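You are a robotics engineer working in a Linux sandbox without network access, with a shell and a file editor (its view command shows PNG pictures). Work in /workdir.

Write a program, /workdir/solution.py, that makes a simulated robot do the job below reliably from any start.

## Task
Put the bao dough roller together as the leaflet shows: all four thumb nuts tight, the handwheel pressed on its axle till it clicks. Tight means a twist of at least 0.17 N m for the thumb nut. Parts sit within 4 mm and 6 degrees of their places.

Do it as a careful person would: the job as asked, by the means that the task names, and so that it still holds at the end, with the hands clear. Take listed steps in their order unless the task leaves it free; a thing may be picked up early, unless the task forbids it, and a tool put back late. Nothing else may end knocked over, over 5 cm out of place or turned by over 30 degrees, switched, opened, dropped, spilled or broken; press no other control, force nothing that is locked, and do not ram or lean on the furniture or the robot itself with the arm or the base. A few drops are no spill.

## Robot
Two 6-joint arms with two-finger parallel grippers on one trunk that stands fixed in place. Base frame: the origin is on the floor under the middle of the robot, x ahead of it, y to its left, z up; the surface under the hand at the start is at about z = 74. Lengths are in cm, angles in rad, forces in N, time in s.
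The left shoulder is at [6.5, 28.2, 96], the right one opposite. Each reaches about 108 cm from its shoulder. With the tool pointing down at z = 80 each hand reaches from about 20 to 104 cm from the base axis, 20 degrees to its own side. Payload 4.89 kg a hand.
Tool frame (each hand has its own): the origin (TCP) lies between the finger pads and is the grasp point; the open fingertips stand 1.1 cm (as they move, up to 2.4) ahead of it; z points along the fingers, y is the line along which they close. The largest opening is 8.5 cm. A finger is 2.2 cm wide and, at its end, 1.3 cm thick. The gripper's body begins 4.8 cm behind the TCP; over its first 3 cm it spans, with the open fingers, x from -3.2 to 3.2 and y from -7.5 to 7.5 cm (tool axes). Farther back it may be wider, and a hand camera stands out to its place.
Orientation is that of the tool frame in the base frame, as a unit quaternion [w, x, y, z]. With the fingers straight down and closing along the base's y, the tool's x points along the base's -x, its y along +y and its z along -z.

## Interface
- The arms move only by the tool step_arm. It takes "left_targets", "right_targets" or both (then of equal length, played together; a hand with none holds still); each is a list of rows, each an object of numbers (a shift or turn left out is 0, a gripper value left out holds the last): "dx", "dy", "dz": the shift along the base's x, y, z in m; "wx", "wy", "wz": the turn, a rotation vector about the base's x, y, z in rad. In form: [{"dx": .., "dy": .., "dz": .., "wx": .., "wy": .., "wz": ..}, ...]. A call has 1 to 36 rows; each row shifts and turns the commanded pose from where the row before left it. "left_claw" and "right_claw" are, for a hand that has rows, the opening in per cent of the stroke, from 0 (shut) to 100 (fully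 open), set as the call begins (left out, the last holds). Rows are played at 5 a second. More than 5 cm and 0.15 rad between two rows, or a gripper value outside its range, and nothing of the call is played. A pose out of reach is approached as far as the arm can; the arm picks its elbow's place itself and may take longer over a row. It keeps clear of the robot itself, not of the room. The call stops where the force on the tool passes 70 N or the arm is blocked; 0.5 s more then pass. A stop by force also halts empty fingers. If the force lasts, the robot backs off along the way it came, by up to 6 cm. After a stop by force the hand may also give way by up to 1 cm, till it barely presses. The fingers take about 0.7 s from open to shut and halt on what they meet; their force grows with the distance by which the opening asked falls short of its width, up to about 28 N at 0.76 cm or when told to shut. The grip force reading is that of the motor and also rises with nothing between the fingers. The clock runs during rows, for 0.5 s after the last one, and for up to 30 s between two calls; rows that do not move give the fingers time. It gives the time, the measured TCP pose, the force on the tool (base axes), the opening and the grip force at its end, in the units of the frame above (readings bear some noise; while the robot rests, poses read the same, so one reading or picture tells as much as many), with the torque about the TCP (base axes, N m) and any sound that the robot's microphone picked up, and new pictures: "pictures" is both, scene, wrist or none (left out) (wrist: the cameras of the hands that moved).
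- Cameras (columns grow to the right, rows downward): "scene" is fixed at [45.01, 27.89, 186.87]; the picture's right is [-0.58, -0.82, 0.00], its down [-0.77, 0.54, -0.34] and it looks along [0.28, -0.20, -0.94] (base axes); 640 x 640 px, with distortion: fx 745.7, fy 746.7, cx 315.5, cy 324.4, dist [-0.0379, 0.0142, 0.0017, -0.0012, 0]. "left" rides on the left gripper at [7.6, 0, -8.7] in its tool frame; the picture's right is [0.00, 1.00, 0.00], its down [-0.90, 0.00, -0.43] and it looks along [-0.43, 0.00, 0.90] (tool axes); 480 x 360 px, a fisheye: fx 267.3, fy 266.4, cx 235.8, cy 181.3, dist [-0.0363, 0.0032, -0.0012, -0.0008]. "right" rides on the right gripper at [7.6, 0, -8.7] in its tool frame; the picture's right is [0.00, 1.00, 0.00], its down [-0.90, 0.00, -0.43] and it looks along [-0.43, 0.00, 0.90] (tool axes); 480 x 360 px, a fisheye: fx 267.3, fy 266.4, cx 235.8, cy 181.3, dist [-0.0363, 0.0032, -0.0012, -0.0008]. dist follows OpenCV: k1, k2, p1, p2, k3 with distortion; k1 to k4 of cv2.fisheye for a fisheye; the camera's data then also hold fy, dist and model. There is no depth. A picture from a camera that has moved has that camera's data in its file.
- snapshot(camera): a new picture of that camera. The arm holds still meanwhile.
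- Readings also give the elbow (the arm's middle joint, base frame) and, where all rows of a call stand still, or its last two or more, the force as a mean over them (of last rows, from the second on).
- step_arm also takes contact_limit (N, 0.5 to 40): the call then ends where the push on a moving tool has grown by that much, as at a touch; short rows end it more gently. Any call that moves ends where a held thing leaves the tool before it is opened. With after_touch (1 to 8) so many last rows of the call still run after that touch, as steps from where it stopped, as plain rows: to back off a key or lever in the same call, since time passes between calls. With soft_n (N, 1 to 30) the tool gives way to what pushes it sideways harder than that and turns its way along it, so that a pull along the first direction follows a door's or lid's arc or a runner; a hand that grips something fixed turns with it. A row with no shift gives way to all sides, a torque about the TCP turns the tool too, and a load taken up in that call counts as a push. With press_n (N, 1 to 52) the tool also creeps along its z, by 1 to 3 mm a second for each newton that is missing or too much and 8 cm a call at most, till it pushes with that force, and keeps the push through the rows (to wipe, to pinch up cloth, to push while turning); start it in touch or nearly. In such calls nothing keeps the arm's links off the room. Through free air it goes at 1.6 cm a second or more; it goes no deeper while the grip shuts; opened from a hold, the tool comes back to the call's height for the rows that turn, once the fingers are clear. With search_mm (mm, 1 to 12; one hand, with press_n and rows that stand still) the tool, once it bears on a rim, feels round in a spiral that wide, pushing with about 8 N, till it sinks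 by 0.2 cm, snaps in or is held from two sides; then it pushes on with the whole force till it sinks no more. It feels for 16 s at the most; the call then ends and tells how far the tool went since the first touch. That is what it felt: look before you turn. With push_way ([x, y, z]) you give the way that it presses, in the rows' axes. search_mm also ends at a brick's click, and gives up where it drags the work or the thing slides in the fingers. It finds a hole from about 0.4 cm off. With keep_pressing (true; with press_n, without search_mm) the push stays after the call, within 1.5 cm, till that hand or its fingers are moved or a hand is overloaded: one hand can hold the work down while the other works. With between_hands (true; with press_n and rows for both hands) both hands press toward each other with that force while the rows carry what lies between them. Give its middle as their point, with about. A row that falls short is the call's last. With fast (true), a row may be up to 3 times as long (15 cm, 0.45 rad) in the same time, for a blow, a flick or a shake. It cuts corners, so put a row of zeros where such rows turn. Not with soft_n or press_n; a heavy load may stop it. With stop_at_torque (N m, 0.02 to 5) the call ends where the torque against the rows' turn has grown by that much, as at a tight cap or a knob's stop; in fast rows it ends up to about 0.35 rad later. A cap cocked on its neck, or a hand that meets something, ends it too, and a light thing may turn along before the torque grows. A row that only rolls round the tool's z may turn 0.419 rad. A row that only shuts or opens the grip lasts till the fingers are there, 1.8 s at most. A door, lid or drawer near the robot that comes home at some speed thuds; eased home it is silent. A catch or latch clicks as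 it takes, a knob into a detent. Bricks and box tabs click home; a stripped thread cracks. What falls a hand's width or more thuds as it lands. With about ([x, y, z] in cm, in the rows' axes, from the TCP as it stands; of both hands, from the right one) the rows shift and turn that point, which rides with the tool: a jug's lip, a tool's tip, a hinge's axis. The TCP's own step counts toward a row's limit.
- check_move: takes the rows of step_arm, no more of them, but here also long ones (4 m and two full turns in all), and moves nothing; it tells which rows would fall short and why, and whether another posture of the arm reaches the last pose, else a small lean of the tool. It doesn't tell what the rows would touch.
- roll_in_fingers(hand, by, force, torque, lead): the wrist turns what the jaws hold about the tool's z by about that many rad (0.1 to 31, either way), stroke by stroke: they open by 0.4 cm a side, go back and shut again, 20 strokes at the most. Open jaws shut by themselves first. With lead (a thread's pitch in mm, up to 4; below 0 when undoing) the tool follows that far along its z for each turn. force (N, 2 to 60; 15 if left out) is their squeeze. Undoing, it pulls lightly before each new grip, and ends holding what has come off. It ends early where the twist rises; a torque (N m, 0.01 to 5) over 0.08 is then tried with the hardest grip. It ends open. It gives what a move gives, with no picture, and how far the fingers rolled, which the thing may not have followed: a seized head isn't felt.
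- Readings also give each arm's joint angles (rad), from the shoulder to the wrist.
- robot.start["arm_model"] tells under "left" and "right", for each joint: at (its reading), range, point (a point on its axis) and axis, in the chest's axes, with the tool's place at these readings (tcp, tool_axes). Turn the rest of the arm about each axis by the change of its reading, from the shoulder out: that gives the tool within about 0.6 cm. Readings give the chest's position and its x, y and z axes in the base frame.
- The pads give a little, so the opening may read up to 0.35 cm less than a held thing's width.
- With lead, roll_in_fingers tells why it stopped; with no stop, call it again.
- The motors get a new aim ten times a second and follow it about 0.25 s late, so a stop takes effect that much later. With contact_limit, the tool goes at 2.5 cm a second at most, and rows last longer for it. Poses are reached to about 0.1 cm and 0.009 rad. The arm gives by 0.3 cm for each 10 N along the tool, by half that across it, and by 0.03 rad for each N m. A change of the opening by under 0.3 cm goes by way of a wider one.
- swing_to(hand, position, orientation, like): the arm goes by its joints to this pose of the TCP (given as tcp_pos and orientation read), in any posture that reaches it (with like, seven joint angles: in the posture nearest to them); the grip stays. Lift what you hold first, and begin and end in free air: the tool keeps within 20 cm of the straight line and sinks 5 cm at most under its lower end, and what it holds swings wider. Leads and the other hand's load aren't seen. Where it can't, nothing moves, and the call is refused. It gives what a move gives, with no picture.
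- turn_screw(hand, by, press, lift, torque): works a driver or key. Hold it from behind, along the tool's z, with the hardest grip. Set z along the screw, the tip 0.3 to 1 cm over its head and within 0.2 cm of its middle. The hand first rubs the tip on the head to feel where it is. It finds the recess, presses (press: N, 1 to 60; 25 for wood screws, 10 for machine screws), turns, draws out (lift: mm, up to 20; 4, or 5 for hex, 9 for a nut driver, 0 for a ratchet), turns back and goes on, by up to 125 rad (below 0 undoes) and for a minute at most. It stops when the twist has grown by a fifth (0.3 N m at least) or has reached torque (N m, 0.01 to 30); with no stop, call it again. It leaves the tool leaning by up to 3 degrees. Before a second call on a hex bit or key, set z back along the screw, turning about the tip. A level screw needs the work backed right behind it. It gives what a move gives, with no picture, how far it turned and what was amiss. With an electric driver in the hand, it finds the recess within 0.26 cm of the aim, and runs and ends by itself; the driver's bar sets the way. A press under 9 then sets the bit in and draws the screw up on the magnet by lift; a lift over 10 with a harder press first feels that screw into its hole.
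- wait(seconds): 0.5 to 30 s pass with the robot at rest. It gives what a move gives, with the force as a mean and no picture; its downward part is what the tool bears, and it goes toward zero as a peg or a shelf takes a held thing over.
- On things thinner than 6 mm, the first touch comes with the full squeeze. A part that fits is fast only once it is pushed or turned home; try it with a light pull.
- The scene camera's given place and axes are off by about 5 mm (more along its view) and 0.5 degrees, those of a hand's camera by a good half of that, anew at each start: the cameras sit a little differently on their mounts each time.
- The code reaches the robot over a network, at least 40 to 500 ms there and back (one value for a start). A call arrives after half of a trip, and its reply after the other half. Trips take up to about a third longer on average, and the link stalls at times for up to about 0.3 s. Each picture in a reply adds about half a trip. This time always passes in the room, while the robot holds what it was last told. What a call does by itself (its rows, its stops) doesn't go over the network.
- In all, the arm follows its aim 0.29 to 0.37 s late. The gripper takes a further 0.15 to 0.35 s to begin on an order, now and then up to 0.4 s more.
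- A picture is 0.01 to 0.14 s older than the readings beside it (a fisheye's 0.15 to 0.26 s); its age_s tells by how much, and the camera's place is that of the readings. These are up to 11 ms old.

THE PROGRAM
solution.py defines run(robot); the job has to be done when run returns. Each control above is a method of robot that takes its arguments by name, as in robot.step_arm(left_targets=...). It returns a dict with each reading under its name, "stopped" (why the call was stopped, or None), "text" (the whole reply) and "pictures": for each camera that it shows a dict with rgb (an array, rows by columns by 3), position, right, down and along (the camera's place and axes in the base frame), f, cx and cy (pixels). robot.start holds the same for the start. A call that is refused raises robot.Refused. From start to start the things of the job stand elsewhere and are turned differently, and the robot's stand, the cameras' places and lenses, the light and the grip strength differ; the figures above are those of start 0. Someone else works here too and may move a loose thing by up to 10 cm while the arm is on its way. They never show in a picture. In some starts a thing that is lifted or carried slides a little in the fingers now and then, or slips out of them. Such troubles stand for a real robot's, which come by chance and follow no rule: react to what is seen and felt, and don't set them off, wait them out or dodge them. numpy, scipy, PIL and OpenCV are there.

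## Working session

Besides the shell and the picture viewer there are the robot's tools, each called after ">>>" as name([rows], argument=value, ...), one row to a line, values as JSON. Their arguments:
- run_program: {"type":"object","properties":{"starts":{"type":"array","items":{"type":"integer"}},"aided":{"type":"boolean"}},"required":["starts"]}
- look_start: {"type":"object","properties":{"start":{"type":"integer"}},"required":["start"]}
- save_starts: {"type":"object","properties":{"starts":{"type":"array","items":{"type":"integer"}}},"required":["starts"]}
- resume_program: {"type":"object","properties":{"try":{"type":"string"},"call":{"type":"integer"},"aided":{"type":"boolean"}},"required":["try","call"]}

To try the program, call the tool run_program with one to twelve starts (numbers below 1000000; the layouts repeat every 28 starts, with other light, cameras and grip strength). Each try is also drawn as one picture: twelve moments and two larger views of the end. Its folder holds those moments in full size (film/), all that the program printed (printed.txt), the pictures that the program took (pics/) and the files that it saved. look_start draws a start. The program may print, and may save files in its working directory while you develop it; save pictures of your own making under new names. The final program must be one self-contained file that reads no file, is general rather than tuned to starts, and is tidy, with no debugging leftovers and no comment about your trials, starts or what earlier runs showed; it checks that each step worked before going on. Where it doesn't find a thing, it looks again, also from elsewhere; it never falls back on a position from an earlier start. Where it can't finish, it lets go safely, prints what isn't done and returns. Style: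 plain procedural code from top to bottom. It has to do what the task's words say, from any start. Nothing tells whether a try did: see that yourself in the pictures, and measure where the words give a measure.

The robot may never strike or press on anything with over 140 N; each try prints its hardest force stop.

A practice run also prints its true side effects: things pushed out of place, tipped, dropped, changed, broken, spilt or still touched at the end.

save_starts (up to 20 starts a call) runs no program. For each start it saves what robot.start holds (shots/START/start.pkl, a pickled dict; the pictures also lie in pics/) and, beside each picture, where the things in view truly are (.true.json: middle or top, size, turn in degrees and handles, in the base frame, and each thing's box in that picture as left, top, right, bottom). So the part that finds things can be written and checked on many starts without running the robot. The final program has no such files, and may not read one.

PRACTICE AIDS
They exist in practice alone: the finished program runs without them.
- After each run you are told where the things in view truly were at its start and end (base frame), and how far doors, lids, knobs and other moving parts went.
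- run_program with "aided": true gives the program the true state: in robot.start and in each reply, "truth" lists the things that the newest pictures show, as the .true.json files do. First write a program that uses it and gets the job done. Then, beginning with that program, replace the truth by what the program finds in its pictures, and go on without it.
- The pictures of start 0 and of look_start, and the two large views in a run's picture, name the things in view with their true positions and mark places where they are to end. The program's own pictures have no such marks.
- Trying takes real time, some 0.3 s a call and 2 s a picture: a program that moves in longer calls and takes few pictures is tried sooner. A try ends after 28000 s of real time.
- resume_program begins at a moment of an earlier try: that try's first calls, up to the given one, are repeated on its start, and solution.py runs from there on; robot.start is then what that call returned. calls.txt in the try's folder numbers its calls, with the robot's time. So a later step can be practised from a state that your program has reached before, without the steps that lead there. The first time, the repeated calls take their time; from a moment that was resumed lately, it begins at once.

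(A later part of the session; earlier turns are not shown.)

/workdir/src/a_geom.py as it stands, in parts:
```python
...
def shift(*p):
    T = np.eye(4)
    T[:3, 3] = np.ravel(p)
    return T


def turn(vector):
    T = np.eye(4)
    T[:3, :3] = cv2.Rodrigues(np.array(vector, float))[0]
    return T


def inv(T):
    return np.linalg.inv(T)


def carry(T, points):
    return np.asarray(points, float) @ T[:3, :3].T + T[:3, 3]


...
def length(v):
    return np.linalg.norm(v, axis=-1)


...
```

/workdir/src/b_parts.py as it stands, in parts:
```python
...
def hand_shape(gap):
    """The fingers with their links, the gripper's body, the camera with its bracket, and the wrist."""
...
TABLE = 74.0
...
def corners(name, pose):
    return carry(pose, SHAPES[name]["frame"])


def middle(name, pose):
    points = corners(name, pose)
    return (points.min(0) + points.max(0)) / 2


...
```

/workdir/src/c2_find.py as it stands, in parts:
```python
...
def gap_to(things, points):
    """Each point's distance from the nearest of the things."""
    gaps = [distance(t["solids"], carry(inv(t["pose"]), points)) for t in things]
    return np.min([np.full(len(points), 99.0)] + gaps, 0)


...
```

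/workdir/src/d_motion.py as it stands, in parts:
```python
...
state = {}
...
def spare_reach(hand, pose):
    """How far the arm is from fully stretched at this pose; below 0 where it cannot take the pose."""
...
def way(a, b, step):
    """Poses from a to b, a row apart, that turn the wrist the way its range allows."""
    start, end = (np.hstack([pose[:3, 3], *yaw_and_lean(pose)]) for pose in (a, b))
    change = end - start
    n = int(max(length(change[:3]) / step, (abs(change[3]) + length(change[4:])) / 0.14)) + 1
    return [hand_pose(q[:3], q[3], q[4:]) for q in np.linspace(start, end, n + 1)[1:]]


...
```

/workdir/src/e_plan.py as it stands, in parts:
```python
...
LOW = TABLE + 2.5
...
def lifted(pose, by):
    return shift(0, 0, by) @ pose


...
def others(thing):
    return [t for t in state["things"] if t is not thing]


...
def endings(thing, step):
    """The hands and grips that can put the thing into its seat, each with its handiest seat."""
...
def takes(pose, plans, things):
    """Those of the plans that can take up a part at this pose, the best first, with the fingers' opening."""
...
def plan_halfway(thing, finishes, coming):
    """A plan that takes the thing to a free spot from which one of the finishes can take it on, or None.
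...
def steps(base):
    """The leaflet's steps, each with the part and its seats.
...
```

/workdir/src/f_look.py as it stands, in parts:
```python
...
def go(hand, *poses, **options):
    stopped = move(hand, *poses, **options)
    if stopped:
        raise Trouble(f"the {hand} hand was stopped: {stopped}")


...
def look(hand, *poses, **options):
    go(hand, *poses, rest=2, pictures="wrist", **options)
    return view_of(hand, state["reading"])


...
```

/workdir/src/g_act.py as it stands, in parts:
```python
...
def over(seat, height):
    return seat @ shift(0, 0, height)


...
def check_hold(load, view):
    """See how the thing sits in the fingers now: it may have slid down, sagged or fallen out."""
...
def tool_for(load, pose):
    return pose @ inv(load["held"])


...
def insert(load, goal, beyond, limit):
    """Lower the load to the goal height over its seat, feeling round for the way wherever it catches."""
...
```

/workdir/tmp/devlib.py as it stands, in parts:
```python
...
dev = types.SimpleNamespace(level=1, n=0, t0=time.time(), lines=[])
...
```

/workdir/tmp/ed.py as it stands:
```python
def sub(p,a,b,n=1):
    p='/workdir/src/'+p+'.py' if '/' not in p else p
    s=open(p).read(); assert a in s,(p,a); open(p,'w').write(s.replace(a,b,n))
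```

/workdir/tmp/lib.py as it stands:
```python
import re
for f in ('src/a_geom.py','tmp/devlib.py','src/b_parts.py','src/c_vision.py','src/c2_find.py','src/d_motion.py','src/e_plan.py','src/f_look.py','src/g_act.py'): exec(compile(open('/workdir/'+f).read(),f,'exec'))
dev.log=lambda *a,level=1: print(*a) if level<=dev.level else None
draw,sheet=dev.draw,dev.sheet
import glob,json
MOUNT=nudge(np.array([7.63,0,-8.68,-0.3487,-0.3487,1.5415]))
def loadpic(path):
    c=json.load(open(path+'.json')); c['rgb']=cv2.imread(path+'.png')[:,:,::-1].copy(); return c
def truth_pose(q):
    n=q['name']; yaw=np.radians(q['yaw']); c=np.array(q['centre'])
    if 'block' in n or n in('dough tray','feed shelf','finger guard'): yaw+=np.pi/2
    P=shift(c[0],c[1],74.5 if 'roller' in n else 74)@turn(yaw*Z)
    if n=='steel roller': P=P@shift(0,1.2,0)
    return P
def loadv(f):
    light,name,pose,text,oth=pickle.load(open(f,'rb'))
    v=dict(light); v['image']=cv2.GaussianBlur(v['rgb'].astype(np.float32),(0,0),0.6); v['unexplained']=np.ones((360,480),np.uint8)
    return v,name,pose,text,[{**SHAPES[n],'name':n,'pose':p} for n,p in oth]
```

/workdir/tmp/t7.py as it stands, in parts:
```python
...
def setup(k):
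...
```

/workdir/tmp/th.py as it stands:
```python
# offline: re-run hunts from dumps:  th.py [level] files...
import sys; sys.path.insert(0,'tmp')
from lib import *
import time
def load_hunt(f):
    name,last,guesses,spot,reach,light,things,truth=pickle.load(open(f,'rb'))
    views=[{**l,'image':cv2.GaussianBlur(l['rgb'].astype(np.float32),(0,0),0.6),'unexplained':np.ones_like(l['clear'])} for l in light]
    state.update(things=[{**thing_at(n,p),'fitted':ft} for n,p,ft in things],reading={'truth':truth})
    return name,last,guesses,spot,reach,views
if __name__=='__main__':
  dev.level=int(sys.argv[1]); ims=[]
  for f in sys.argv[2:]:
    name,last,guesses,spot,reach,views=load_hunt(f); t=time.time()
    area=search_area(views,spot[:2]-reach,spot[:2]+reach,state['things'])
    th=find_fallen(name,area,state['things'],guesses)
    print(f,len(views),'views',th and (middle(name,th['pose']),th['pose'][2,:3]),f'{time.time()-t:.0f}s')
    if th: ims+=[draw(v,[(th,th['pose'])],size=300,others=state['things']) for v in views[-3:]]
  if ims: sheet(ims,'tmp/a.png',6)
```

```bash
cd /workdir; cat tmp/hv.py; cat > tmp/hv3.py <<'E'
import sys; sys.path.insert(0,'tmp')
from th import *
ims=[]
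for f in sys.argv[1:]:
    name,last,guesses,spot,reach,views=load_hunt(f)
    print(f,name,middle(name,last),spot,reach,[q for q in state['reading']['truth'] if q['name']==name])
    ims+=[(255*(v['rgb']/255.)**0.8).astype(np.uint8) for v in views[-3:]]
sheet(ims,'tmp/b.png',3)
E
python3 tmp/hv3.py runs/030_start43/h0369.pkl runs/030_start49/h0176.pkl runs/030_start52/h0140.pkl
```

```text
import sys; sys.path.insert(0,'tmp')
from th import *
ims=[]
for f in sys.argv[1:]:
    *_,views=load_hunt(f)
    ims+=[draw(v,[],s=1,crop=False) for v in views[-3:]]
sheet(ims,'tmp/b.png',3)
runs/030_start43/h0369.pkl finger guard [74.68   1.959 88.48 ] [74.68   1.959 76.   ] 14 [{'name': 'finger guard', 'centre': [75.0, -2.7, 85.6], 'size': [16.0, 6.6, 2.0], 'yaw': 101.0, 'tilt': 22, 'foot_top_z': [82.0, 89.3]}]
runs/030_start49/h0176.pkl feed shelf [67.418  6.993 88.016] [67.418  6.993 76.   ] 14 [{'name': 'feed shelf', 'centre': [71.0, 8.9, 80.9], 'size': [12.0, 7.2, 2.0], 'yaw': 121.0, 'tilt': 52, 'foot_top_z': [74.8, 86.9]}]
runs/030_start52/h0140.pkl feed shelf [73.571  3.944 87.949] [73.571  3.944 76.   ] 14 [{'name': 'feed shelf', 'centre': [79.1, 7.6, 78.4], 'size': [12.0, 7.2, 2.0], 'yaw': 47.0, 'tilt': 90, 'foot_top_z': [74.8, 82.0]}]
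```

View /workdir/tmp/b.png

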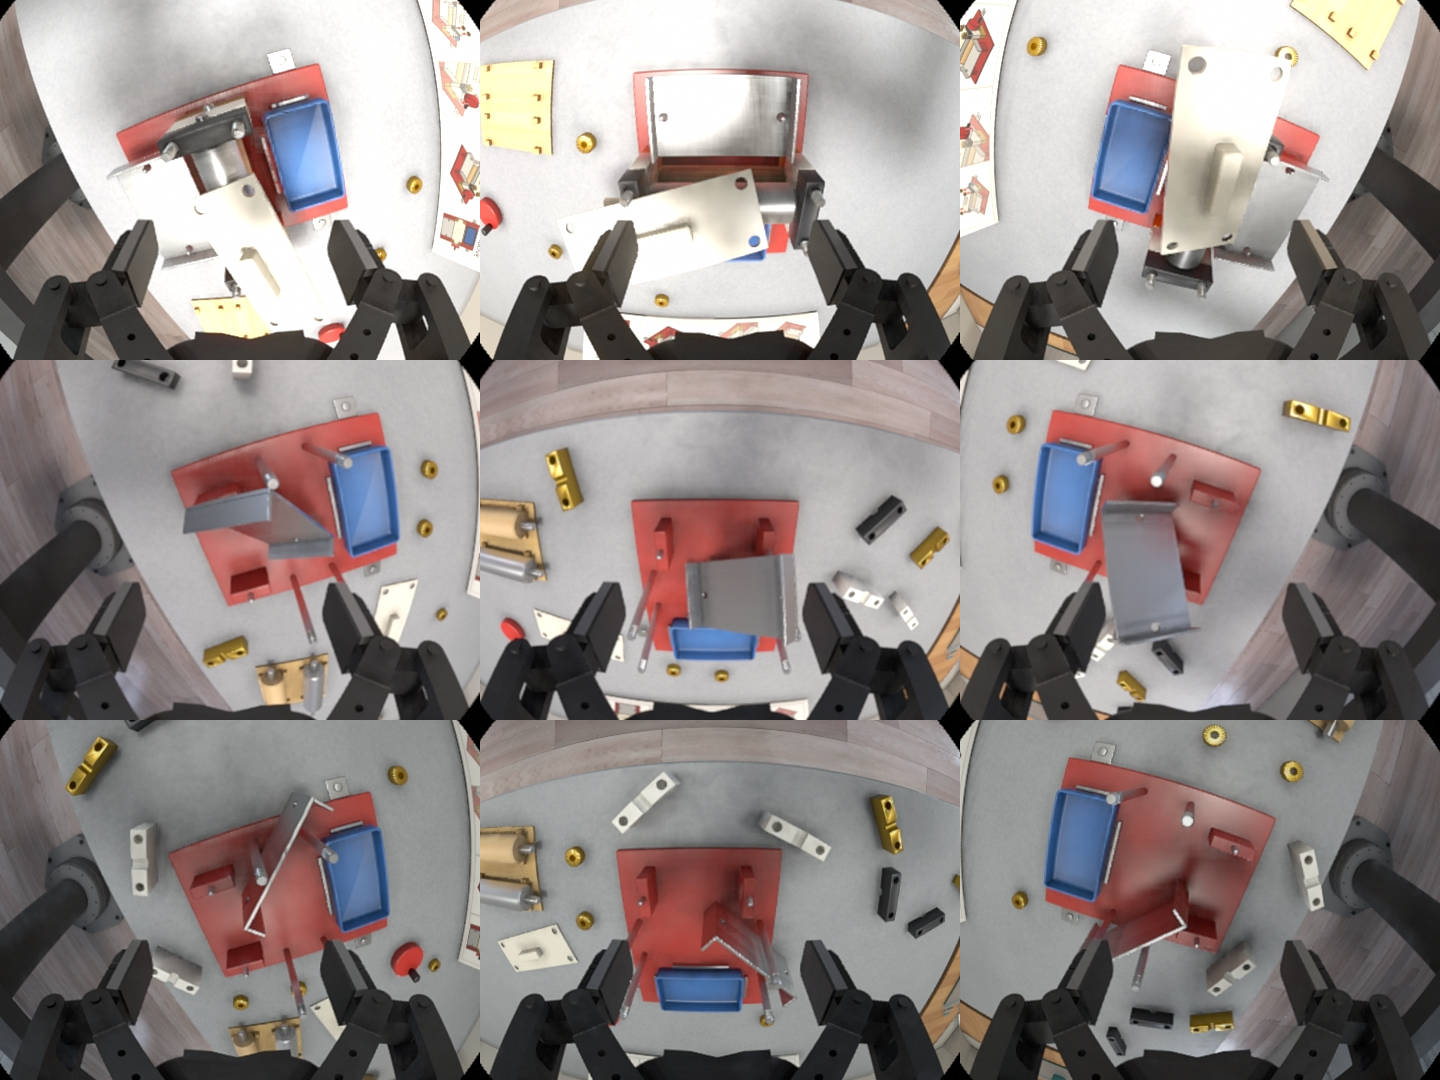

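```bash
cd /workdir; cat tmp/t7.py; grep -hE "STEP|carry" runs/030_start52/log.txt runs/030_start46/log.txt | cut -c1-150 | head -70
```

```text
import sys; sys.path.insert(0,'tmp')
from lib import *
import pickle,time
L=pickle.load(open('tmp/layouts.pkl','rb'))
def setup(k):
    bx,by,T=L[k]
    base=shift(74.5 if bx<77.5 else 79.5,by,74)
    things=[{**SHAPES['base'],'name':'base','pose':base},{**SHAPES['leaflet'],'name':'leaflet','pose':base@shift(28.5,0,0)@turn(-np.pi/3*Y)}]
    for q in T:
        if q['name'] in SHAPES: things.append({**SHAPES[q['name']],'name':q['name'],'pose':truth_pose(q),'fitted':False})
    w=[t for t in things if t['name']=='wooden roller'][0]['pose']
    things.append({**SHAPES['rest'],'name':'rest','pose':w@shift(3.3,0,-0.5)})
    state.update(things=things,base=base)
    return base,things
if __name__=='__main__':
  for k in map(int,sys.argv[1:]):
    base,things=setup(k); out=[]; t0=time.time()
    S=steps(base); fin=[thing_at(s['name'],s['seats'][0]) for s in S[:-1]]
    for step in S[2:]:
        for thing in [t for t in things if t['name']==step['name']]:
            if not next(takes(thing['pose'],any_grip(thing),[things[0]]+fin),None):
                t1=time.time(); h=plan_halfway(thing,endings(thing,step),fin); out.append(f"EARLY {thing['name']} {thing['pose'][:2,3]} {h and h['seat'][:2,3]} {time.time()-t1:.0f}s")
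                if h: thing['pose']=h['seat']
    for step in S:
        loose=[t for t in things if t['name']==step['name'] and not t['fitted']]
        if not loose: out.append('MISSING '+step['name']); continue
        thing=min(loose,key=lambda t: length(t['pose'][:3,3]-step['seats'][0][:3,3]))
        t1=time.time()
        F=endings(thing,step); p=next(takes(thing['pose'],F,others(thing)),None)
        if p is None:
            h=plan_halfway(thing,F,[])
            if h is None: out.append(f"NONE {step['name']} {thing['pose'][:2,3]} {rotvec(thing['pose'])[2]:.2f} base {base[:2,3]} F{len(F)}"); thing['pose']=step['seats'][0]; thing['fitted']=True; continue
            thing['pose']=h['seat']; p=next(takes(thing['pose'],F,others(thing)),None)
            out.append(f"{step['name'].split()[0]}({h['hand'][0]}{round(np.degrees(h['grip']['tilt']))}>{p['hand'][0]} {time.time()-t1:.0f}s)")
        thing['pose']=p['seat']; thing['fitted']=True
    print(k,f'{time.time()-t0:.0f}s',*out,flush=True)
[   63.4 c17] STEP dough tray [102.126  11.878  74.   ]
[  184.4 c37] STEP dough tray [100.647   5.634  74.   ]
[  209.6 c44]     carry 19 heights [6. 6. 5. 4. 4. 4. 5.]
[  239.7 c57]     carry 16 heights [ 4.  4. 13. 13. 13. 13.]
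[  327.2 c78] STEP dough tray [88.749 17.977 75.216]
[  353.9 c85]     carry 10 heights [3. 4. 4. 4.]
[  431.4 c104]     carry 17 heights [ 4.  4.  4.  4. 11. 11.]
[  449.9 c115] STEP feed shelf [87.41  23.798 74.   ]
[  464.5 c122]     carry 13 heights [ 2. 13. 13. 13. 13.]
[   67.4 c17] STEP dough tray [97.337  6.995 74.   ]
[  113.2 c24]     carry 20 heights [3. 5. 5. 5. 4. 4. 5.]
[  146.0 c37]     carry 15 heights [ 5.  5. 13. 13. 13.]
[  166.7 c48] STEP feed shelf [92.218 28.544 74.   ]
[  182.5 c55]     carry 15 heights [ 2.  9. 13. 13. 13.]
[  203.6 c66] STEP brass block [77.414 22.622 74.   ]
[  219.3 c73]     carry 9 heights [ 4. 10. 13.]
[  306.9 c93] STEP brass block [77.461 22.668 74.   ]
[  335.3 c100]     carry 9 heights [ 4. 11. 13.]
[  364.1 c112] STEP brass block [68.505 21.689 74.   ]
[  380.1 c119]     carry 12 heights [ 7. 13. 13. 13.]
[  459.0 c138] STEP brass block [69.28  20.529 74.   ]
[  484.5 c145]     carry 12 heights [11. 13. 13. 13.]
[  570.9 c165] STEP brass block [68.753 22.961 74.   ]
[  601.0 c172]     carry 12 heights [ 7. 13. 13. 13.]
[  630.5 c184] STEP wooden roller [ 61.192 -20.744  74.5  ]
[  651.1 c192]     carry 24 heights [ 3.  5.  5.  5. 11. 12. 12. 12.]
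[  675.3 c203] STEP white block [60.593 22.784 74.   ]
[  694.3 c211]     carry 10 heights [ 3.  5. 13. 14.]
[  724.3 c223] STEP white block [86.757 43.931 74.   ]
[  739.3 c230]     carry 21 heights [ 2.  4.  4.  4. 13. 13. 13.]
[  771.0 c242] STEP steel roller [ 67.829 -20.892  74.5  ]
[  791.7 c250]     carry 14 heights [ 3.  7. 13. 13. 12.]
[  812.6 c261] STEP black block [78.612 33.459 74.   ]
[  832.3 c269]     carry 11 heights [ 2.  3.  9. 14.]
[  854.0 c280] STEP black block [71.24  35.587 74.   ]
[  869.6 c287]     carry 17 heights [ 2.  3. 12. 13. 13. 14.]
[  954.5 c308] STEP black block [66.655  4.539 81.428]
[ 1053.8 c328] STEP black block [66.647  4.553 81.434]
[ 1075.5 c335]     carry 24 heights [ 8.  8. 12. 12. 10.  7.  5.  5.]
[ 1159.0 c355]     carry 16 heights [3. 3. 2. 3. 3. 4.]
[ 1239.4 c374]     carry 14 heights [ 3. 12. 13. 13. 14.]
[ 1262.2 c385] STEP finger guard [ 78.9   -15.872  74.   ]
[ 1282.1 c393]     carry 21 heights [ 2.  3.  4. 13. 13. 13. 13.]
[ 1383.5 c414] STEP finger guard [77.628 -8.983 74.   ]
[ 1415.8 c421]     carry 15 heights [ 4. 13. 13. 13. 13.]
[ 1436.7 c432] STEP thumb nut [61.771 -2.683 74.   ]
[ 1459.8 c440]     carry 11 heights [ 8.  8. 12. 14.]
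[ 1841.2 c471] STEP thumb nut [89.921  4.591 74.   ]
[ 1858.5 c478]     carry 15 heights [ 4.  5. 12. 12. 12.]
[ 1891.6 c491]     carry 12 heights [13. 13. 13. 13.]
[ 1968.2 c512] STEP thumb nut [73.657  2.864 84.296]
[ 1993.6 c519]     carry 12 heights [13. 13. 13.  8.]
[ 2068.0 c538]     carry 9 heights [ 2.  9. 13.]
[ 2303.4 c560] STEP thumb nut [ 91.85  -15.448  74.   ]
[ 2327.5 c568]     carry 8 heights [3. 3. 4.]
[ 2356.2 c581]     carry 8 heights [ 8. 12. 14.]
[ 2610.4 c603] STEP thumb nut [ 87.387 -28.132  74.   ]
[ 2625.0 c610]     carry 15 heights [ 2.  3.  3.  7. 13.]
[ 2705.2 c630] STEP thumb nut [ 87.421 -28.103  74.   ]
[ 2728.8 c637]     carry 15 heights [ 2.  3.  3.  7. 13.]
[ 2979.9 c659] STEP handwheel [92.219 -7.413 74.   ]
[ 2995.9 c666]     carry 25 heights [3. 3. 3. 3. 3. 3. 3. 3. 5.]
[ 3087.7 c687] STEP handwheel [88.676 -5.811 74.   ]
[ 3112.2 c694]     carry 24 heights [3. 3. 3. 3. 3. 3. 3. 3.]
```

```bash
cd /workdir; cp -r src tmp/src_030b; cd tmp; python3 - <<'E'
from ed import sub
sub('g_act','''def bring(load, pose):
    """Carry the load to this pose, no higher than it takes to pass over everything, and look at it there."""
    hand, thing = load["hand"], load["thing"]
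    points = np.vstack([hand_shape(load["grip"]["width"])[1][::4], corners(thing["name"], load["held"])[::2]])
    path = [state["aim"][hand]] + way(state["aim"][hand], tool_for(load, pose), 2.5)
    heights = []
    for at in path:
        swept = carry(at, points)
        lift = LOW - swept[:, 2].min()
        while gap_to(others(thing), swept + lift * Z).min() < 1.3:
            lift += 0.7
        heights.append(at[2, 3] + lift)
    heights = maximum_filter1d([path[0][2, 3], *heights, path[-1][2, 3]], 5)[1:-1]
    heights = np.minimum(np.maximum.accumulate(heights), np.maximum.accumulate(heights[::-1])[::-1])
    raised = [lifted(at, height - at[2, 3]) for at, height in zip(path, heights)]
    go(hand, raised[0], step=0.8, contact_limit=20)
    dev.carry(load, raised)  #dev
    check_hold(load, look(hand, *raised[1:], path[-1], step=2.8))
''','''def route(load, poses):
    """The tool's way through the poses, raised no higher than it takes for hand and load to pass over everything."""
    thing, path, heights = load["thing"], [state["aim"][load["hand"]]], []
    points = np.vstack([hand_shape(load["grip"]["width"])[1][::4], corners(thing["name"], load["held"])[::2]])
    for pose in poses:
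        path += way(path[-1], pose, 2.5)
    for at in path:
        swept = carry(at, points)
        lift = LOW - swept[:, 2].min()
        for other in others(thing):
            while gap_to([other], swept + lift * Z).min() < 1.3:
                lift += 0.7
        heights.append(at[2, 3] + lift)
    heights = maximum_filter1d([path[0][2, 3], *heights, path[-1][2, 3]], 5)[1:-1]
    heights = np.minimum(np.maximum.accumulate(heights), np.maximum.accumulate(heights[::-1])[::-1])
    return [lifted(at, height - at[2, 3]) for at, height in zip(path, heights)]


def bring(load, pose):
    """Carry the load to this pose, round the roller rather than over it, and look at it there."""
    hand, goal = load["hand"], tool_for(load, pose)
    bends = carry(state["base"], [(u, v, 0) for u in (-10, 12.5) for v in (-17, 0, 17)])
    detours = [route(load, [shift(*(bend - pose[:3, 3])[:2], 0) @ goal, goal]) for bend in bends]
    detours = [path for path in detours if all(spare_reach(hand, at) > 1.2 for at in path[1:])]
    path = min([route(load, [goal])] + detours, key=lambda path: sum((at[2, 3] - TABLE) ** 2 for at in path))
    go(hand, path[0], step=0.8, contact_limit=20)
    dev.carry(load, path)  #dev
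    check_hold(load, look(hand, *path[1:], goal, step=2.8))
''')
sub('g_act','''    bring(load, over(load["seat"], load["entry"] + 2))
''','''    bring(load, shift(load["aside"] * state["base"][:3, 0]) @ over(load["seat"], load["entry"] + 2))
''')
sub('e_plan','''    def step(name, place, entry, yaws=(0, np.pi), drop=0.0, play=0.05, snug=0.3, suits=sure):
        return {"name": name, "seats": [base @ place @ turn(yaw * Z) for yaw in yaws], "entry": entry,
                "drop": drop, "play": play, "snug": snug, "suits": suits}
''','''    def step(name, place, entry, yaws=(0, np.pi), aside=0.0, drop=0.0, play=0.05, snug=0.3, suits=sure):
        return {"name": name, "seats": [base @ place @ turn(yaw * Z) for yaw in yaws], "entry": entry,
                "aside": aside, "drop": drop, "play": play, "snug": snug, "suits": suits}
''')
sub('e_plan','''shift(-7.1, 0, 4.6), 1.3, play=0.07)''','''shift(-7.1, 0, 4.6), 1.3, aside=-1.5, play=0.07)''')
E
cd ..; cat > tmp/t20.py <<'E'
# offline: carry heights per step
import sys; sys.path.insert(0,'tmp')
from t7 import *
import lib
G=lib.__dict__
def sim(plan,thing,pose):
    hand=plan['hand']; grip=plan['grip']['pose']
    state['aim']={hand:thing['pose']@grip}
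    load={**plan,'thing':thing,'held':inv(grip)}
    got=[]
    G['go']=lambda *a,**k: None; G['look']=lambda *a,**k: None; G['check_hold']=lambda *a: None
    dev.carry=lambda load,path: got.append(path)
    t=time.time(); bring(load,pose); t=time.time()-t
    H=lambda path: np.array([corners(thing['name'],p@load['held'])[:,2].min()-TABLE for p in path])
    d=H(route(load,[tool_for(load,pose)])); h=H(got[0])
    return f"{thing['name']:14s} direct {len(d):2d} high {int((d>9).sum()):2d} | chosen {len(h):2d} high {int((h>9).sum()):2d} max {h.max():.0f} {t:.1f}s", (d>9).sum(), (h>9).sum()
for k in map(int,sys.argv[1:]):
    base,things=setup(k); print('layout',k,base[:2,3])
    for step in steps(base):
        lo=[t for t in things if t['name']==step['name'] and not t['fitted']]
        if not lo: continue
        thing=min(lo,key=lambda t: length(t['pose'][:3,3]-step['seats'][0][:3,3]))
        F=endings(thing,step); p=next(takes(thing['pose'],F,others(thing)),None)
        if p is None:
            h=plan_halfway(thing,F,[])
            if h is None: thing['pose']=step['seats'][0]; thing['fitted']=True; continue
            print('  half',sim(h,thing,lifted(h['seat'],4.5))[0])
            thing['pose']=h['seat']; p=next(takes(thing['pose'],F,others(thing)),None)
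        print('      ',sim(p,thing,shift(p['aside']*base[:3,0])@over(p['seat'],p['entry']+2))[0],flush=True)
        thing['pose']=p['seat']; thing['fitted']=True
E
(python3 tmp/t20.py 0 5 > tmp/o1.txt 2>&1 & python3 tmp/t20.py 18 24 > tmp/o2.txt 2>&1; wait); cat tmp/o1.txt tmp/o2.txt
```

```text
layout 0 [74.5    1.783]
  half dough tray     direct  8 high  0 | chosen  8 high  0 max 5 0.6s
       dough tray     direct  8 high  0 | chosen  8 high  0 max 4 0.6s
       feed shelf     direct 16 high 10 | chosen 20 high  0 max 8 0.7s
       brass block    direct  8 high  5 | chosen  8 high  5 max 14 0.6s
       brass block    direct 22 high 10 | chosen 27 high  5 max 14 0.8s
       wooden roller  direct 22 high 11 | chosen 30 high  7 max 13 0.9s
       white block    direct 10 high  5 | chosen 13 high  5 max 14 0.6s
       white block    direct 17 high 10 | chosen 20 high  5 max 14 0.6s
       steel roller   direct 14 high 10 | chosen 19 high  7 max 13 0.7s
       black block    direct 11 high  4 | chosen 11 high  4 max 14 0.7s
       black block    direct 19 high 10 | chosen 23 high  5 max 14 0.6s
       finger guard   direct 14 high 11 | chosen 17 high  8 max 14 0.9s
  half thumb nut      direct  4 high  0 | chosen  4 high  0 max 4 0.5s
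       thumb nut      direct  8 high  7 | chosen 14 high  5 max 14 0.6s
  half thumb nut      direct 16 high  0 | chosen 16 high  0 max 4 0.6s
       thumb nut      direct 15 high 14 | chosen 26 high  6 max 14 0.9s
       thumb nut      direct  8 high  5 | chosen  8 high  5 max 14 0.9s
  half thumb nut      direct 16 high  0 | chosen 16 high  0 max 4 0.6s
       thumb nut      direct  8 high  7 | chosen  8 high  7 max 14 0.8s
  half handwheel      direct 13 high  0 | chosen 13 high  0 max 5 0.9s
       handwheel      direct 24 high  0 | chosen 24 high  0 max 5 1.1s
layout 5 [74.5    2.845]
  half dough tray     direct 18 high 10 | chosen 21 high  0 max 5 1.6s
       dough tray     direct 18 high 13 | chosen 26 high  0 max 8 1.0s
       feed shelf     direct 15 high 10 | chosen 19 high  0 max 8 0.9s
       brass block    direct 12 high  4 | chosen 12 high  4 max 14 0.7s
       brass block    direct 20 high 11 | chosen 21 high  5 max 14 0.8s
       wooden roller  direct 23 high 12 | chosen 31 high  7 max 13 0.8s
       white block    direct  9 high  6 | chosen  9 high  6 max 14 0.5s
       white block    direct 12 high  5 | chosen 12 high  5 max 14 0.5s
       steel roller   direct 12 high 10 | chosen 15 high  7 max 13 0.6s
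       black block    direct 12 high 12 | chosen 18 high  5 max 14 0.7s
       black block    direct 18 high 10 | chosen 22 high  5 max 14 0.6s
       finger guard   direct 14 high 11 | chosen 18 high  8 max 14 0.9s
       thumb nut      direct  9 high  7 | chosen 14 high  5 max 14 0.7s
  half thumb nut      direct 16 high  0 | chosen 16 high  0 max 4 0.7s
       thumb nut      direct 12 high  6 | chosen 12 high  6 max 14 0.5s
       thumb nut      direct 11 high  6 | chosen 18 high  5 max 14 0.5s
  half thumb nut      direct 17 high  0 | chosen 17 high  0 max 4 0.4s
       thumb nut      direct  9 high  5 | chosen 13 high  4 max 14 0.3s
       handwheel      direct 20 high  0 | chosen 20 high  0 max 5 0.5s
layout 18 [74.5    8.133]
  half dough tray     direct 20 high  8 | chosen 28 high  0 max 6 0.7s
       dough tray     direct 14 high  9 | chosen 21 high  0 max 8 0.7s
       feed shelf     direct 15 high 12 | chosen 19 high  0 max 8 0.7s
       brass block    direct  9 high  6 | chosen 16 high  5 max 14 0.5s
       brass block    direct 12 high 11 | chosen 14 high  5 max 14 0.5s
       wooden roller  direct 14 high  7 | chosen 14 high  7 max 12 0.4s
       white block    direct 10 high  6 | chosen 14 high  5 max 14 0.4s
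       white block    direct 20 high 10 | chosen 23 high  5 max 14 0.5s
       steel roller   direct 14 high 10 | chosen 16 high  7 max 13 0.4s
       black block    direct 11 high  4 | chosen 11 high  4 max 14 0.4s
       black block    direct 16 high 11 | chosen 19 high  6 max 14 0.7s
       finger guard   direct 13 high 11 | chosen 17 high  8 max 14 0.5s
       thumb nut      direct 11 high  6 | chosen 11 high  6 max 14 0.4s
  half thumb nut      direct 18 high  5 | chosen 18 high  5 max 10 0.9s
       thumb nut      direct 13 high 13 | chosen 24 high 10 max 14 0.8s
  half thumb nut      direct 21 high  0 | chosen 21 high  0 max 4 0.7s
       thumb nut      direct  8 high  8 | chosen  8 high  8 max 14 0.8s
       thumb nut      direct 15 high  4 | chosen 17 high  4 max 14 0.7s
       handwheel      direct 25 high  0 | chosen 25 high  0 max 5 0.9s
layout 24 [79.5    1.214]
  half dough tray     direct 19 high  0 | chosen 19 high  0 max 5 1.4s
       dough tray     direct 16 high  7 | chosen 23 high  0 max 8 1.7s
       feed shelf     direct 14 high 12 | chosen 18 high  0 max 8 0.9s
       brass block    direct 12 high  5 | chosen 14 high  5 max 14 0.6s
       brass block    direct 22 high 10 | chosen 24 high  5 max 14 0.6s
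       wooden roller  direct 14 high  7 | chosen 14 high  7 max 13 0.7s
       white block    direct 10 high  7 | chosen 16 high  5 max 14 0.7s
       white block    direct 10 high  7 | chosen 15 high  5 max 14 0.7s
       steel roller   direct 13 high 10 | chosen 15 high  7 max 13 0.7s
       black block    direct 11 high  5 | chosen 11 high  5 max 14 0.8s
       black block    direct 19 high 11 | chosen 22 high  6 max 14 0.8s
       finger guard   direct 22 high 14 | chosen 30 high  9 max 14 1.1s
  half thumb nut      direct  9 high  0 | chosen  9 high  0 max 4 0.8s
       thumb nut      direct 18 high 13 | chosen 24 high  5 max 14 0.9s
  half thumb nut      direct  4 high  0 | chosen  4 high  0 max 4 0.5s
       thumb nut      direct 12 high 12 | chosen 15 high  6 max 14 0.6s
       thumb nut      direct  8 high  5 | chosen  8 high  5 max 14 0.6s
  half thumb nut      direct 18 high  0 | chosen 18 high  0 max 6 0.7s
       thumb nut      direct 18 high 13 | chosen 24 high  4 max 14 1.1s
  half handwheel      direct 20 high  0 | chosen 20 high  0 max 5 0.8s
       handwheel      direct 24 high  0 | chosen 24 high  0 max 5 0.9s
```

```bash
cd /workdir; cd tmp; python3 - <<'E'
from ed import sub
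sub('g_act','''    path = min([route(load, [goal])] + detours, key=lambda path: sum((at[2, 3] - TABLE) ** 2 for at in path))
''','''    paths = [route(load, [goal])] + detours
    costs = [sum((at[2, 3] - TABLE) ** 2 for at in path) for path in paths]
    path = paths[np.argmin([0.8 * costs[0], *costs[1:]])]
''')
E
cd ..; python3 - <<'E'
import re,glob,collections,numpy as np
D=collections.defaultdict(lambda:([],[]))
for f in glob.glob('runs/030_*/log.txt')+glob.glob('runs/028_*/log.txt'):
    for l in open(f):
        m=re.search(r'fallen (\w+ ?\w*) \[(.*?)\] up \[(.*?)\] ([\d.]+) err \[(.*?)\]',l)
        if m:
            e=np.abs(np.array(m[5].split(),float)); D[m[1]][int(np.linalg.norm(e)>0.9)].append(float(m[4]))
for k,(a,b) in D.items(): print(k,'\n  true',sorted(a)[:14],len(a),'\n  false',sorted(b)[::-1][:24],len(b))
E
grep -E "DROPPED|TROUBLE|fallen" runs/030_start51/log.txt | cut -c1-170 | tail -n +32 | head -30
```

```text
dough tray 
  true [0.56, 0.56, 0.57, 0.6, 0.61, 0.63, 0.63, 0.64, 0.65, 0.65, 0.66, 0.66, 0.66, 0.67] 38 
  false [0.78, 0.76] 2
feed shelf 
  true [0.64, 0.65, 0.66, 0.69, 0.69, 0.69, 0.69, 0.7, 0.72, 0.73, 0.74, 0.76, 0.76, 0.77] 14 
  false [0.69, 0.69, 0.68, 0.67, 0.67, 0.66, 0.66, 0.66, 0.66, 0.65, 0.65, 0.65, 0.65, 0.64, 0.64, 0.64, 0.64, 0.64, 0.64, 0.64, 0.62, 0.61, 0.6, 0.6] 104
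black block 
  true [0.67, 0.69, 0.71, 0.74, 0.74, 0.78, 0.78, 0.78, 0.78, 0.78, 0.79, 0.79, 0.8, 0.8] 23 
  false [0.71, 0.66, 0.59, 0.52, 0.49, 0.33, 0.29, 0.27] 8
finger guard 
  true [0.72, 0.73, 0.75, 0.77, 0.78, 0.79, 0.79, 0.79, 0.79, 0.8, 0.8, 0.8, 0.8, 0.8] 56 
  false [0.59, 0.54, 0.52, 0.51, 0.5, 0.49, 0.49, 0.48, 0.48, 0.47, 0.46, 0.46, 0.44, 0.39, 0.39, 0.17, 0.17, 0.17, 0.01, 0.0, 0.0, 0.0] 22
thumb nut 
  true [0.0, 0.0, 0.0, 0.57, 0.58, 0.58, 0.59, 0.59, 0.6, 0.61, 0.61, 0.63, 0.63, 0.64] 42 
  false [0.95, 0.65, 0.65, 0.6, 0.59, 0.57, 0.57, 0.56, 0.56, 0.56, 0.56, 0.55, 0.55, 0.55, 0.55, 0.53, 0.49, 0.48, 0.47, 0.47, 0.46, 0.46, 0.46, 0.46] 39
white block 
  true [0.65, 0.68, 0.68, 0.69, 0.69, 0.7, 0.73, 0.74, 0.76, 0.81, 0.83] 11 
  false [0.51, 0.32] 2
brass block 
  true [0.63, 0.67, 0.71, 0.72, 0.73, 0.75, 0.75, 0.75, 0.76, 0.77, 0.77, 0.77, 0.77, 0.77] 21 
  false [0.42] 1
handwheel 
  true [0.68, 0.69] 2 
  false [] 0
wooden roller 
  true [0.6, 0.64, 0.65, 0.65] 4 
  false [0.43, 0.43, 0.42, 0.42, 0.41, 0.41, 0.41, 0.4, 0.4, 0.4, 0.4, 0.4, 0.39, 0.39, 0.39, 0.39, 0.38, 0.38, 0.38, 0.38, 0.38, 0.37, 0.37, 0.37] 37
steel roller 
  true [0.61, 0.61, 0.68, 0.7, 0.71, 0.72] 6 
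  false [] 0
[ 1807.9 c493] DROPPED thumb nut at [67.384 -4.025 87.06 ] 6 10
[ 1807.9 c493] TROUBLE test drop
[ 1856.7 c508]     fallen thumb nut [67.382 -4.03  78.14 ] up [0.002 0.002 1.   ] 0.0 err [-25.32  12.27   3.46] tilt 0
[ 1891.3 c518]     fallen thumb nut [ 92.711 -16.322  74.972] up [-0.017  0.165 -0.986] 0.68 err [-0.01 -0.02  0.26] tilt 0
[ 1929.3 c521]     fallen thumb nut [ 92.86  -16.444  74.64 ] up [-0.117 -0.165  0.979] 0 err [ 0.18 -0.16 -0.05] tilt 0
[ 1964.2 c531]     fallen thumb nut [ 95.873 -32.268  74.837] up [ 0.037  0.879 -0.475] 0.69 err [-0.04 -0.    0.18] tilt 0
[ 2010.5 c534]     fallen thumb nut [ 95.776 -32.765  75.794] up [-0.    -0.001 -1.   ] 0.65 err [-0.13 -0.46  1.07] tilt 0
[ 2033.3 c537]     fallen thumb nut [ 95.773 -32.652  75.747] up [-0.005  0.008  1.   ] 0.65 err [-0.13 -0.35  1.07] tilt 0
[ 2049.7 c540] TROUBLE the thumb nut is not where it should be
[ 2101.5 c554]     fallen thumb nut [ 86.126 -34.866  76.067] up [ 0.022  0.006 -1.   ] 0.95 err [0.03 0.03 1.35] tilt 0
[ 2122.8 c557]     fallen thumb nut [ 86.143 -34.853  75.947] up [-0.002  0.012 -1.   ] 0.55 err [0.05 0.05 1.23] tilt 0
[ 2137.5 c559] TROUBLE the thumb nut is not where it should be
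[ 2185.2 c573]     fallen thumb nut [ 86.12  -34.648  75.982] up [0.003 0.015 1.   ] 0.4 err [0.02 0.25 1.3 ] tilt 0
[ 2221.7 c583]     fallen thumb nut [ 92.706 -16.362  74.888] up [-0.021 -0.159 -0.987] 0.69 err [-0.   -0.05  0.18] tilt 0
[ 2260.4 c586]     fallen thumb nut [ 92.663 -16.966  76.235] up [-0.016  0.013 -1.   ] 0.37 err [-0.04 -0.67  1.52] tilt 0
[ 2295.9 c596]     fallen thumb nut [ 95.914 -32.264  74.861] up [ 0.004 -1.     0.019] 0 err [ 0.02 -0.01  0.16] tilt 0
[ 2371.8 c616] TROUBLE the right hand was stopped: stopped in row 5 (right hand): the held thing left the tool; the commanded pose is now the measured one
[ 2422.9 c631]     fallen thumb nut [ 79.151 -21.167  74.686] up [-0.025  0.013  1.   ] 0.71 err [0.04 0.03 0.  ] tilt 0
[ 2442.9 c634]     fallen thumb nut [ 79.152 -21.188  74.774] up [ 0.022 -0.039  0.999] 0.76 err [0.06 0.01 0.09] tilt 0
[ 2480.2 c644]     fallen thumb nut [ 95.888 -32.284  75.397] up [-0.025  0.702 -0.712] 0.59 err [ 0.02 -0.02  0.72] tilt 0
[ 2511.4 c647]     fallen thumb nut [ 95.911 -32.211  75.079] up [-0.02   0.691 -0.722] 0.58 err [0.04 0.06 0.4 ] tilt 0
[ 2532.3 c650]     fallen thumb nut [ 95.355 -32.34   75.924] up [ 0.    -0.001 -1.   ] 0.43 err [-0.54 -0.04  1.2 ] tilt 0
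[ 2566.5 c660]     fallen thumb nut [ 96.01  -32.333  75.181] up [ 0.024  0.702 -0.712] 0.57 err [ 0.13 -0.03  0.51] tilt 0
[ 2602.5 c663]     fallen thumb nut [ 86.264 -34.82   76.176] up [ 0.006 -0.25  -0.968] 0.6 err [0.19 0.06 1.47] tilt 0
[ 2622.0 c666]     fallen thumb nut [ 86.    -34.997  76.022] up [ 0.006 -0.008 -1.   ] 0.47 err [-0.1 -0.1  1.3] tilt 0
[ 3345.1 c767] TROUBLE no thumb nut is to be seen
[ 3406.5 c788]     fallen thumb nut [101.507  52.924  75.292] up [ 0.027 -0.725 -0.688] 0.57 err [24.63 53.92 -9.58] tilt 0
[ 3449.1 c792]     fallen thumb nut [102.011  52.997  74.826] up [0.009 0.803 0.597] 0.43 err [ 25.09  53.99 -10.11] tilt 0
[ 3482.2 c801]     fallen thumb nut [101.614  53.059  75.178] up [ 0.014 -0.696 -0.718] 0.56 err [24.74 54.05 -9.7 ] tilt 0
[ 3529.5 c805]     fallen thumb nut [101.811  53.166  74.93 ] up [ 0.013 -0.797 -0.604] 0.47 err [24.93 54.16 -9.94] tilt 0
```

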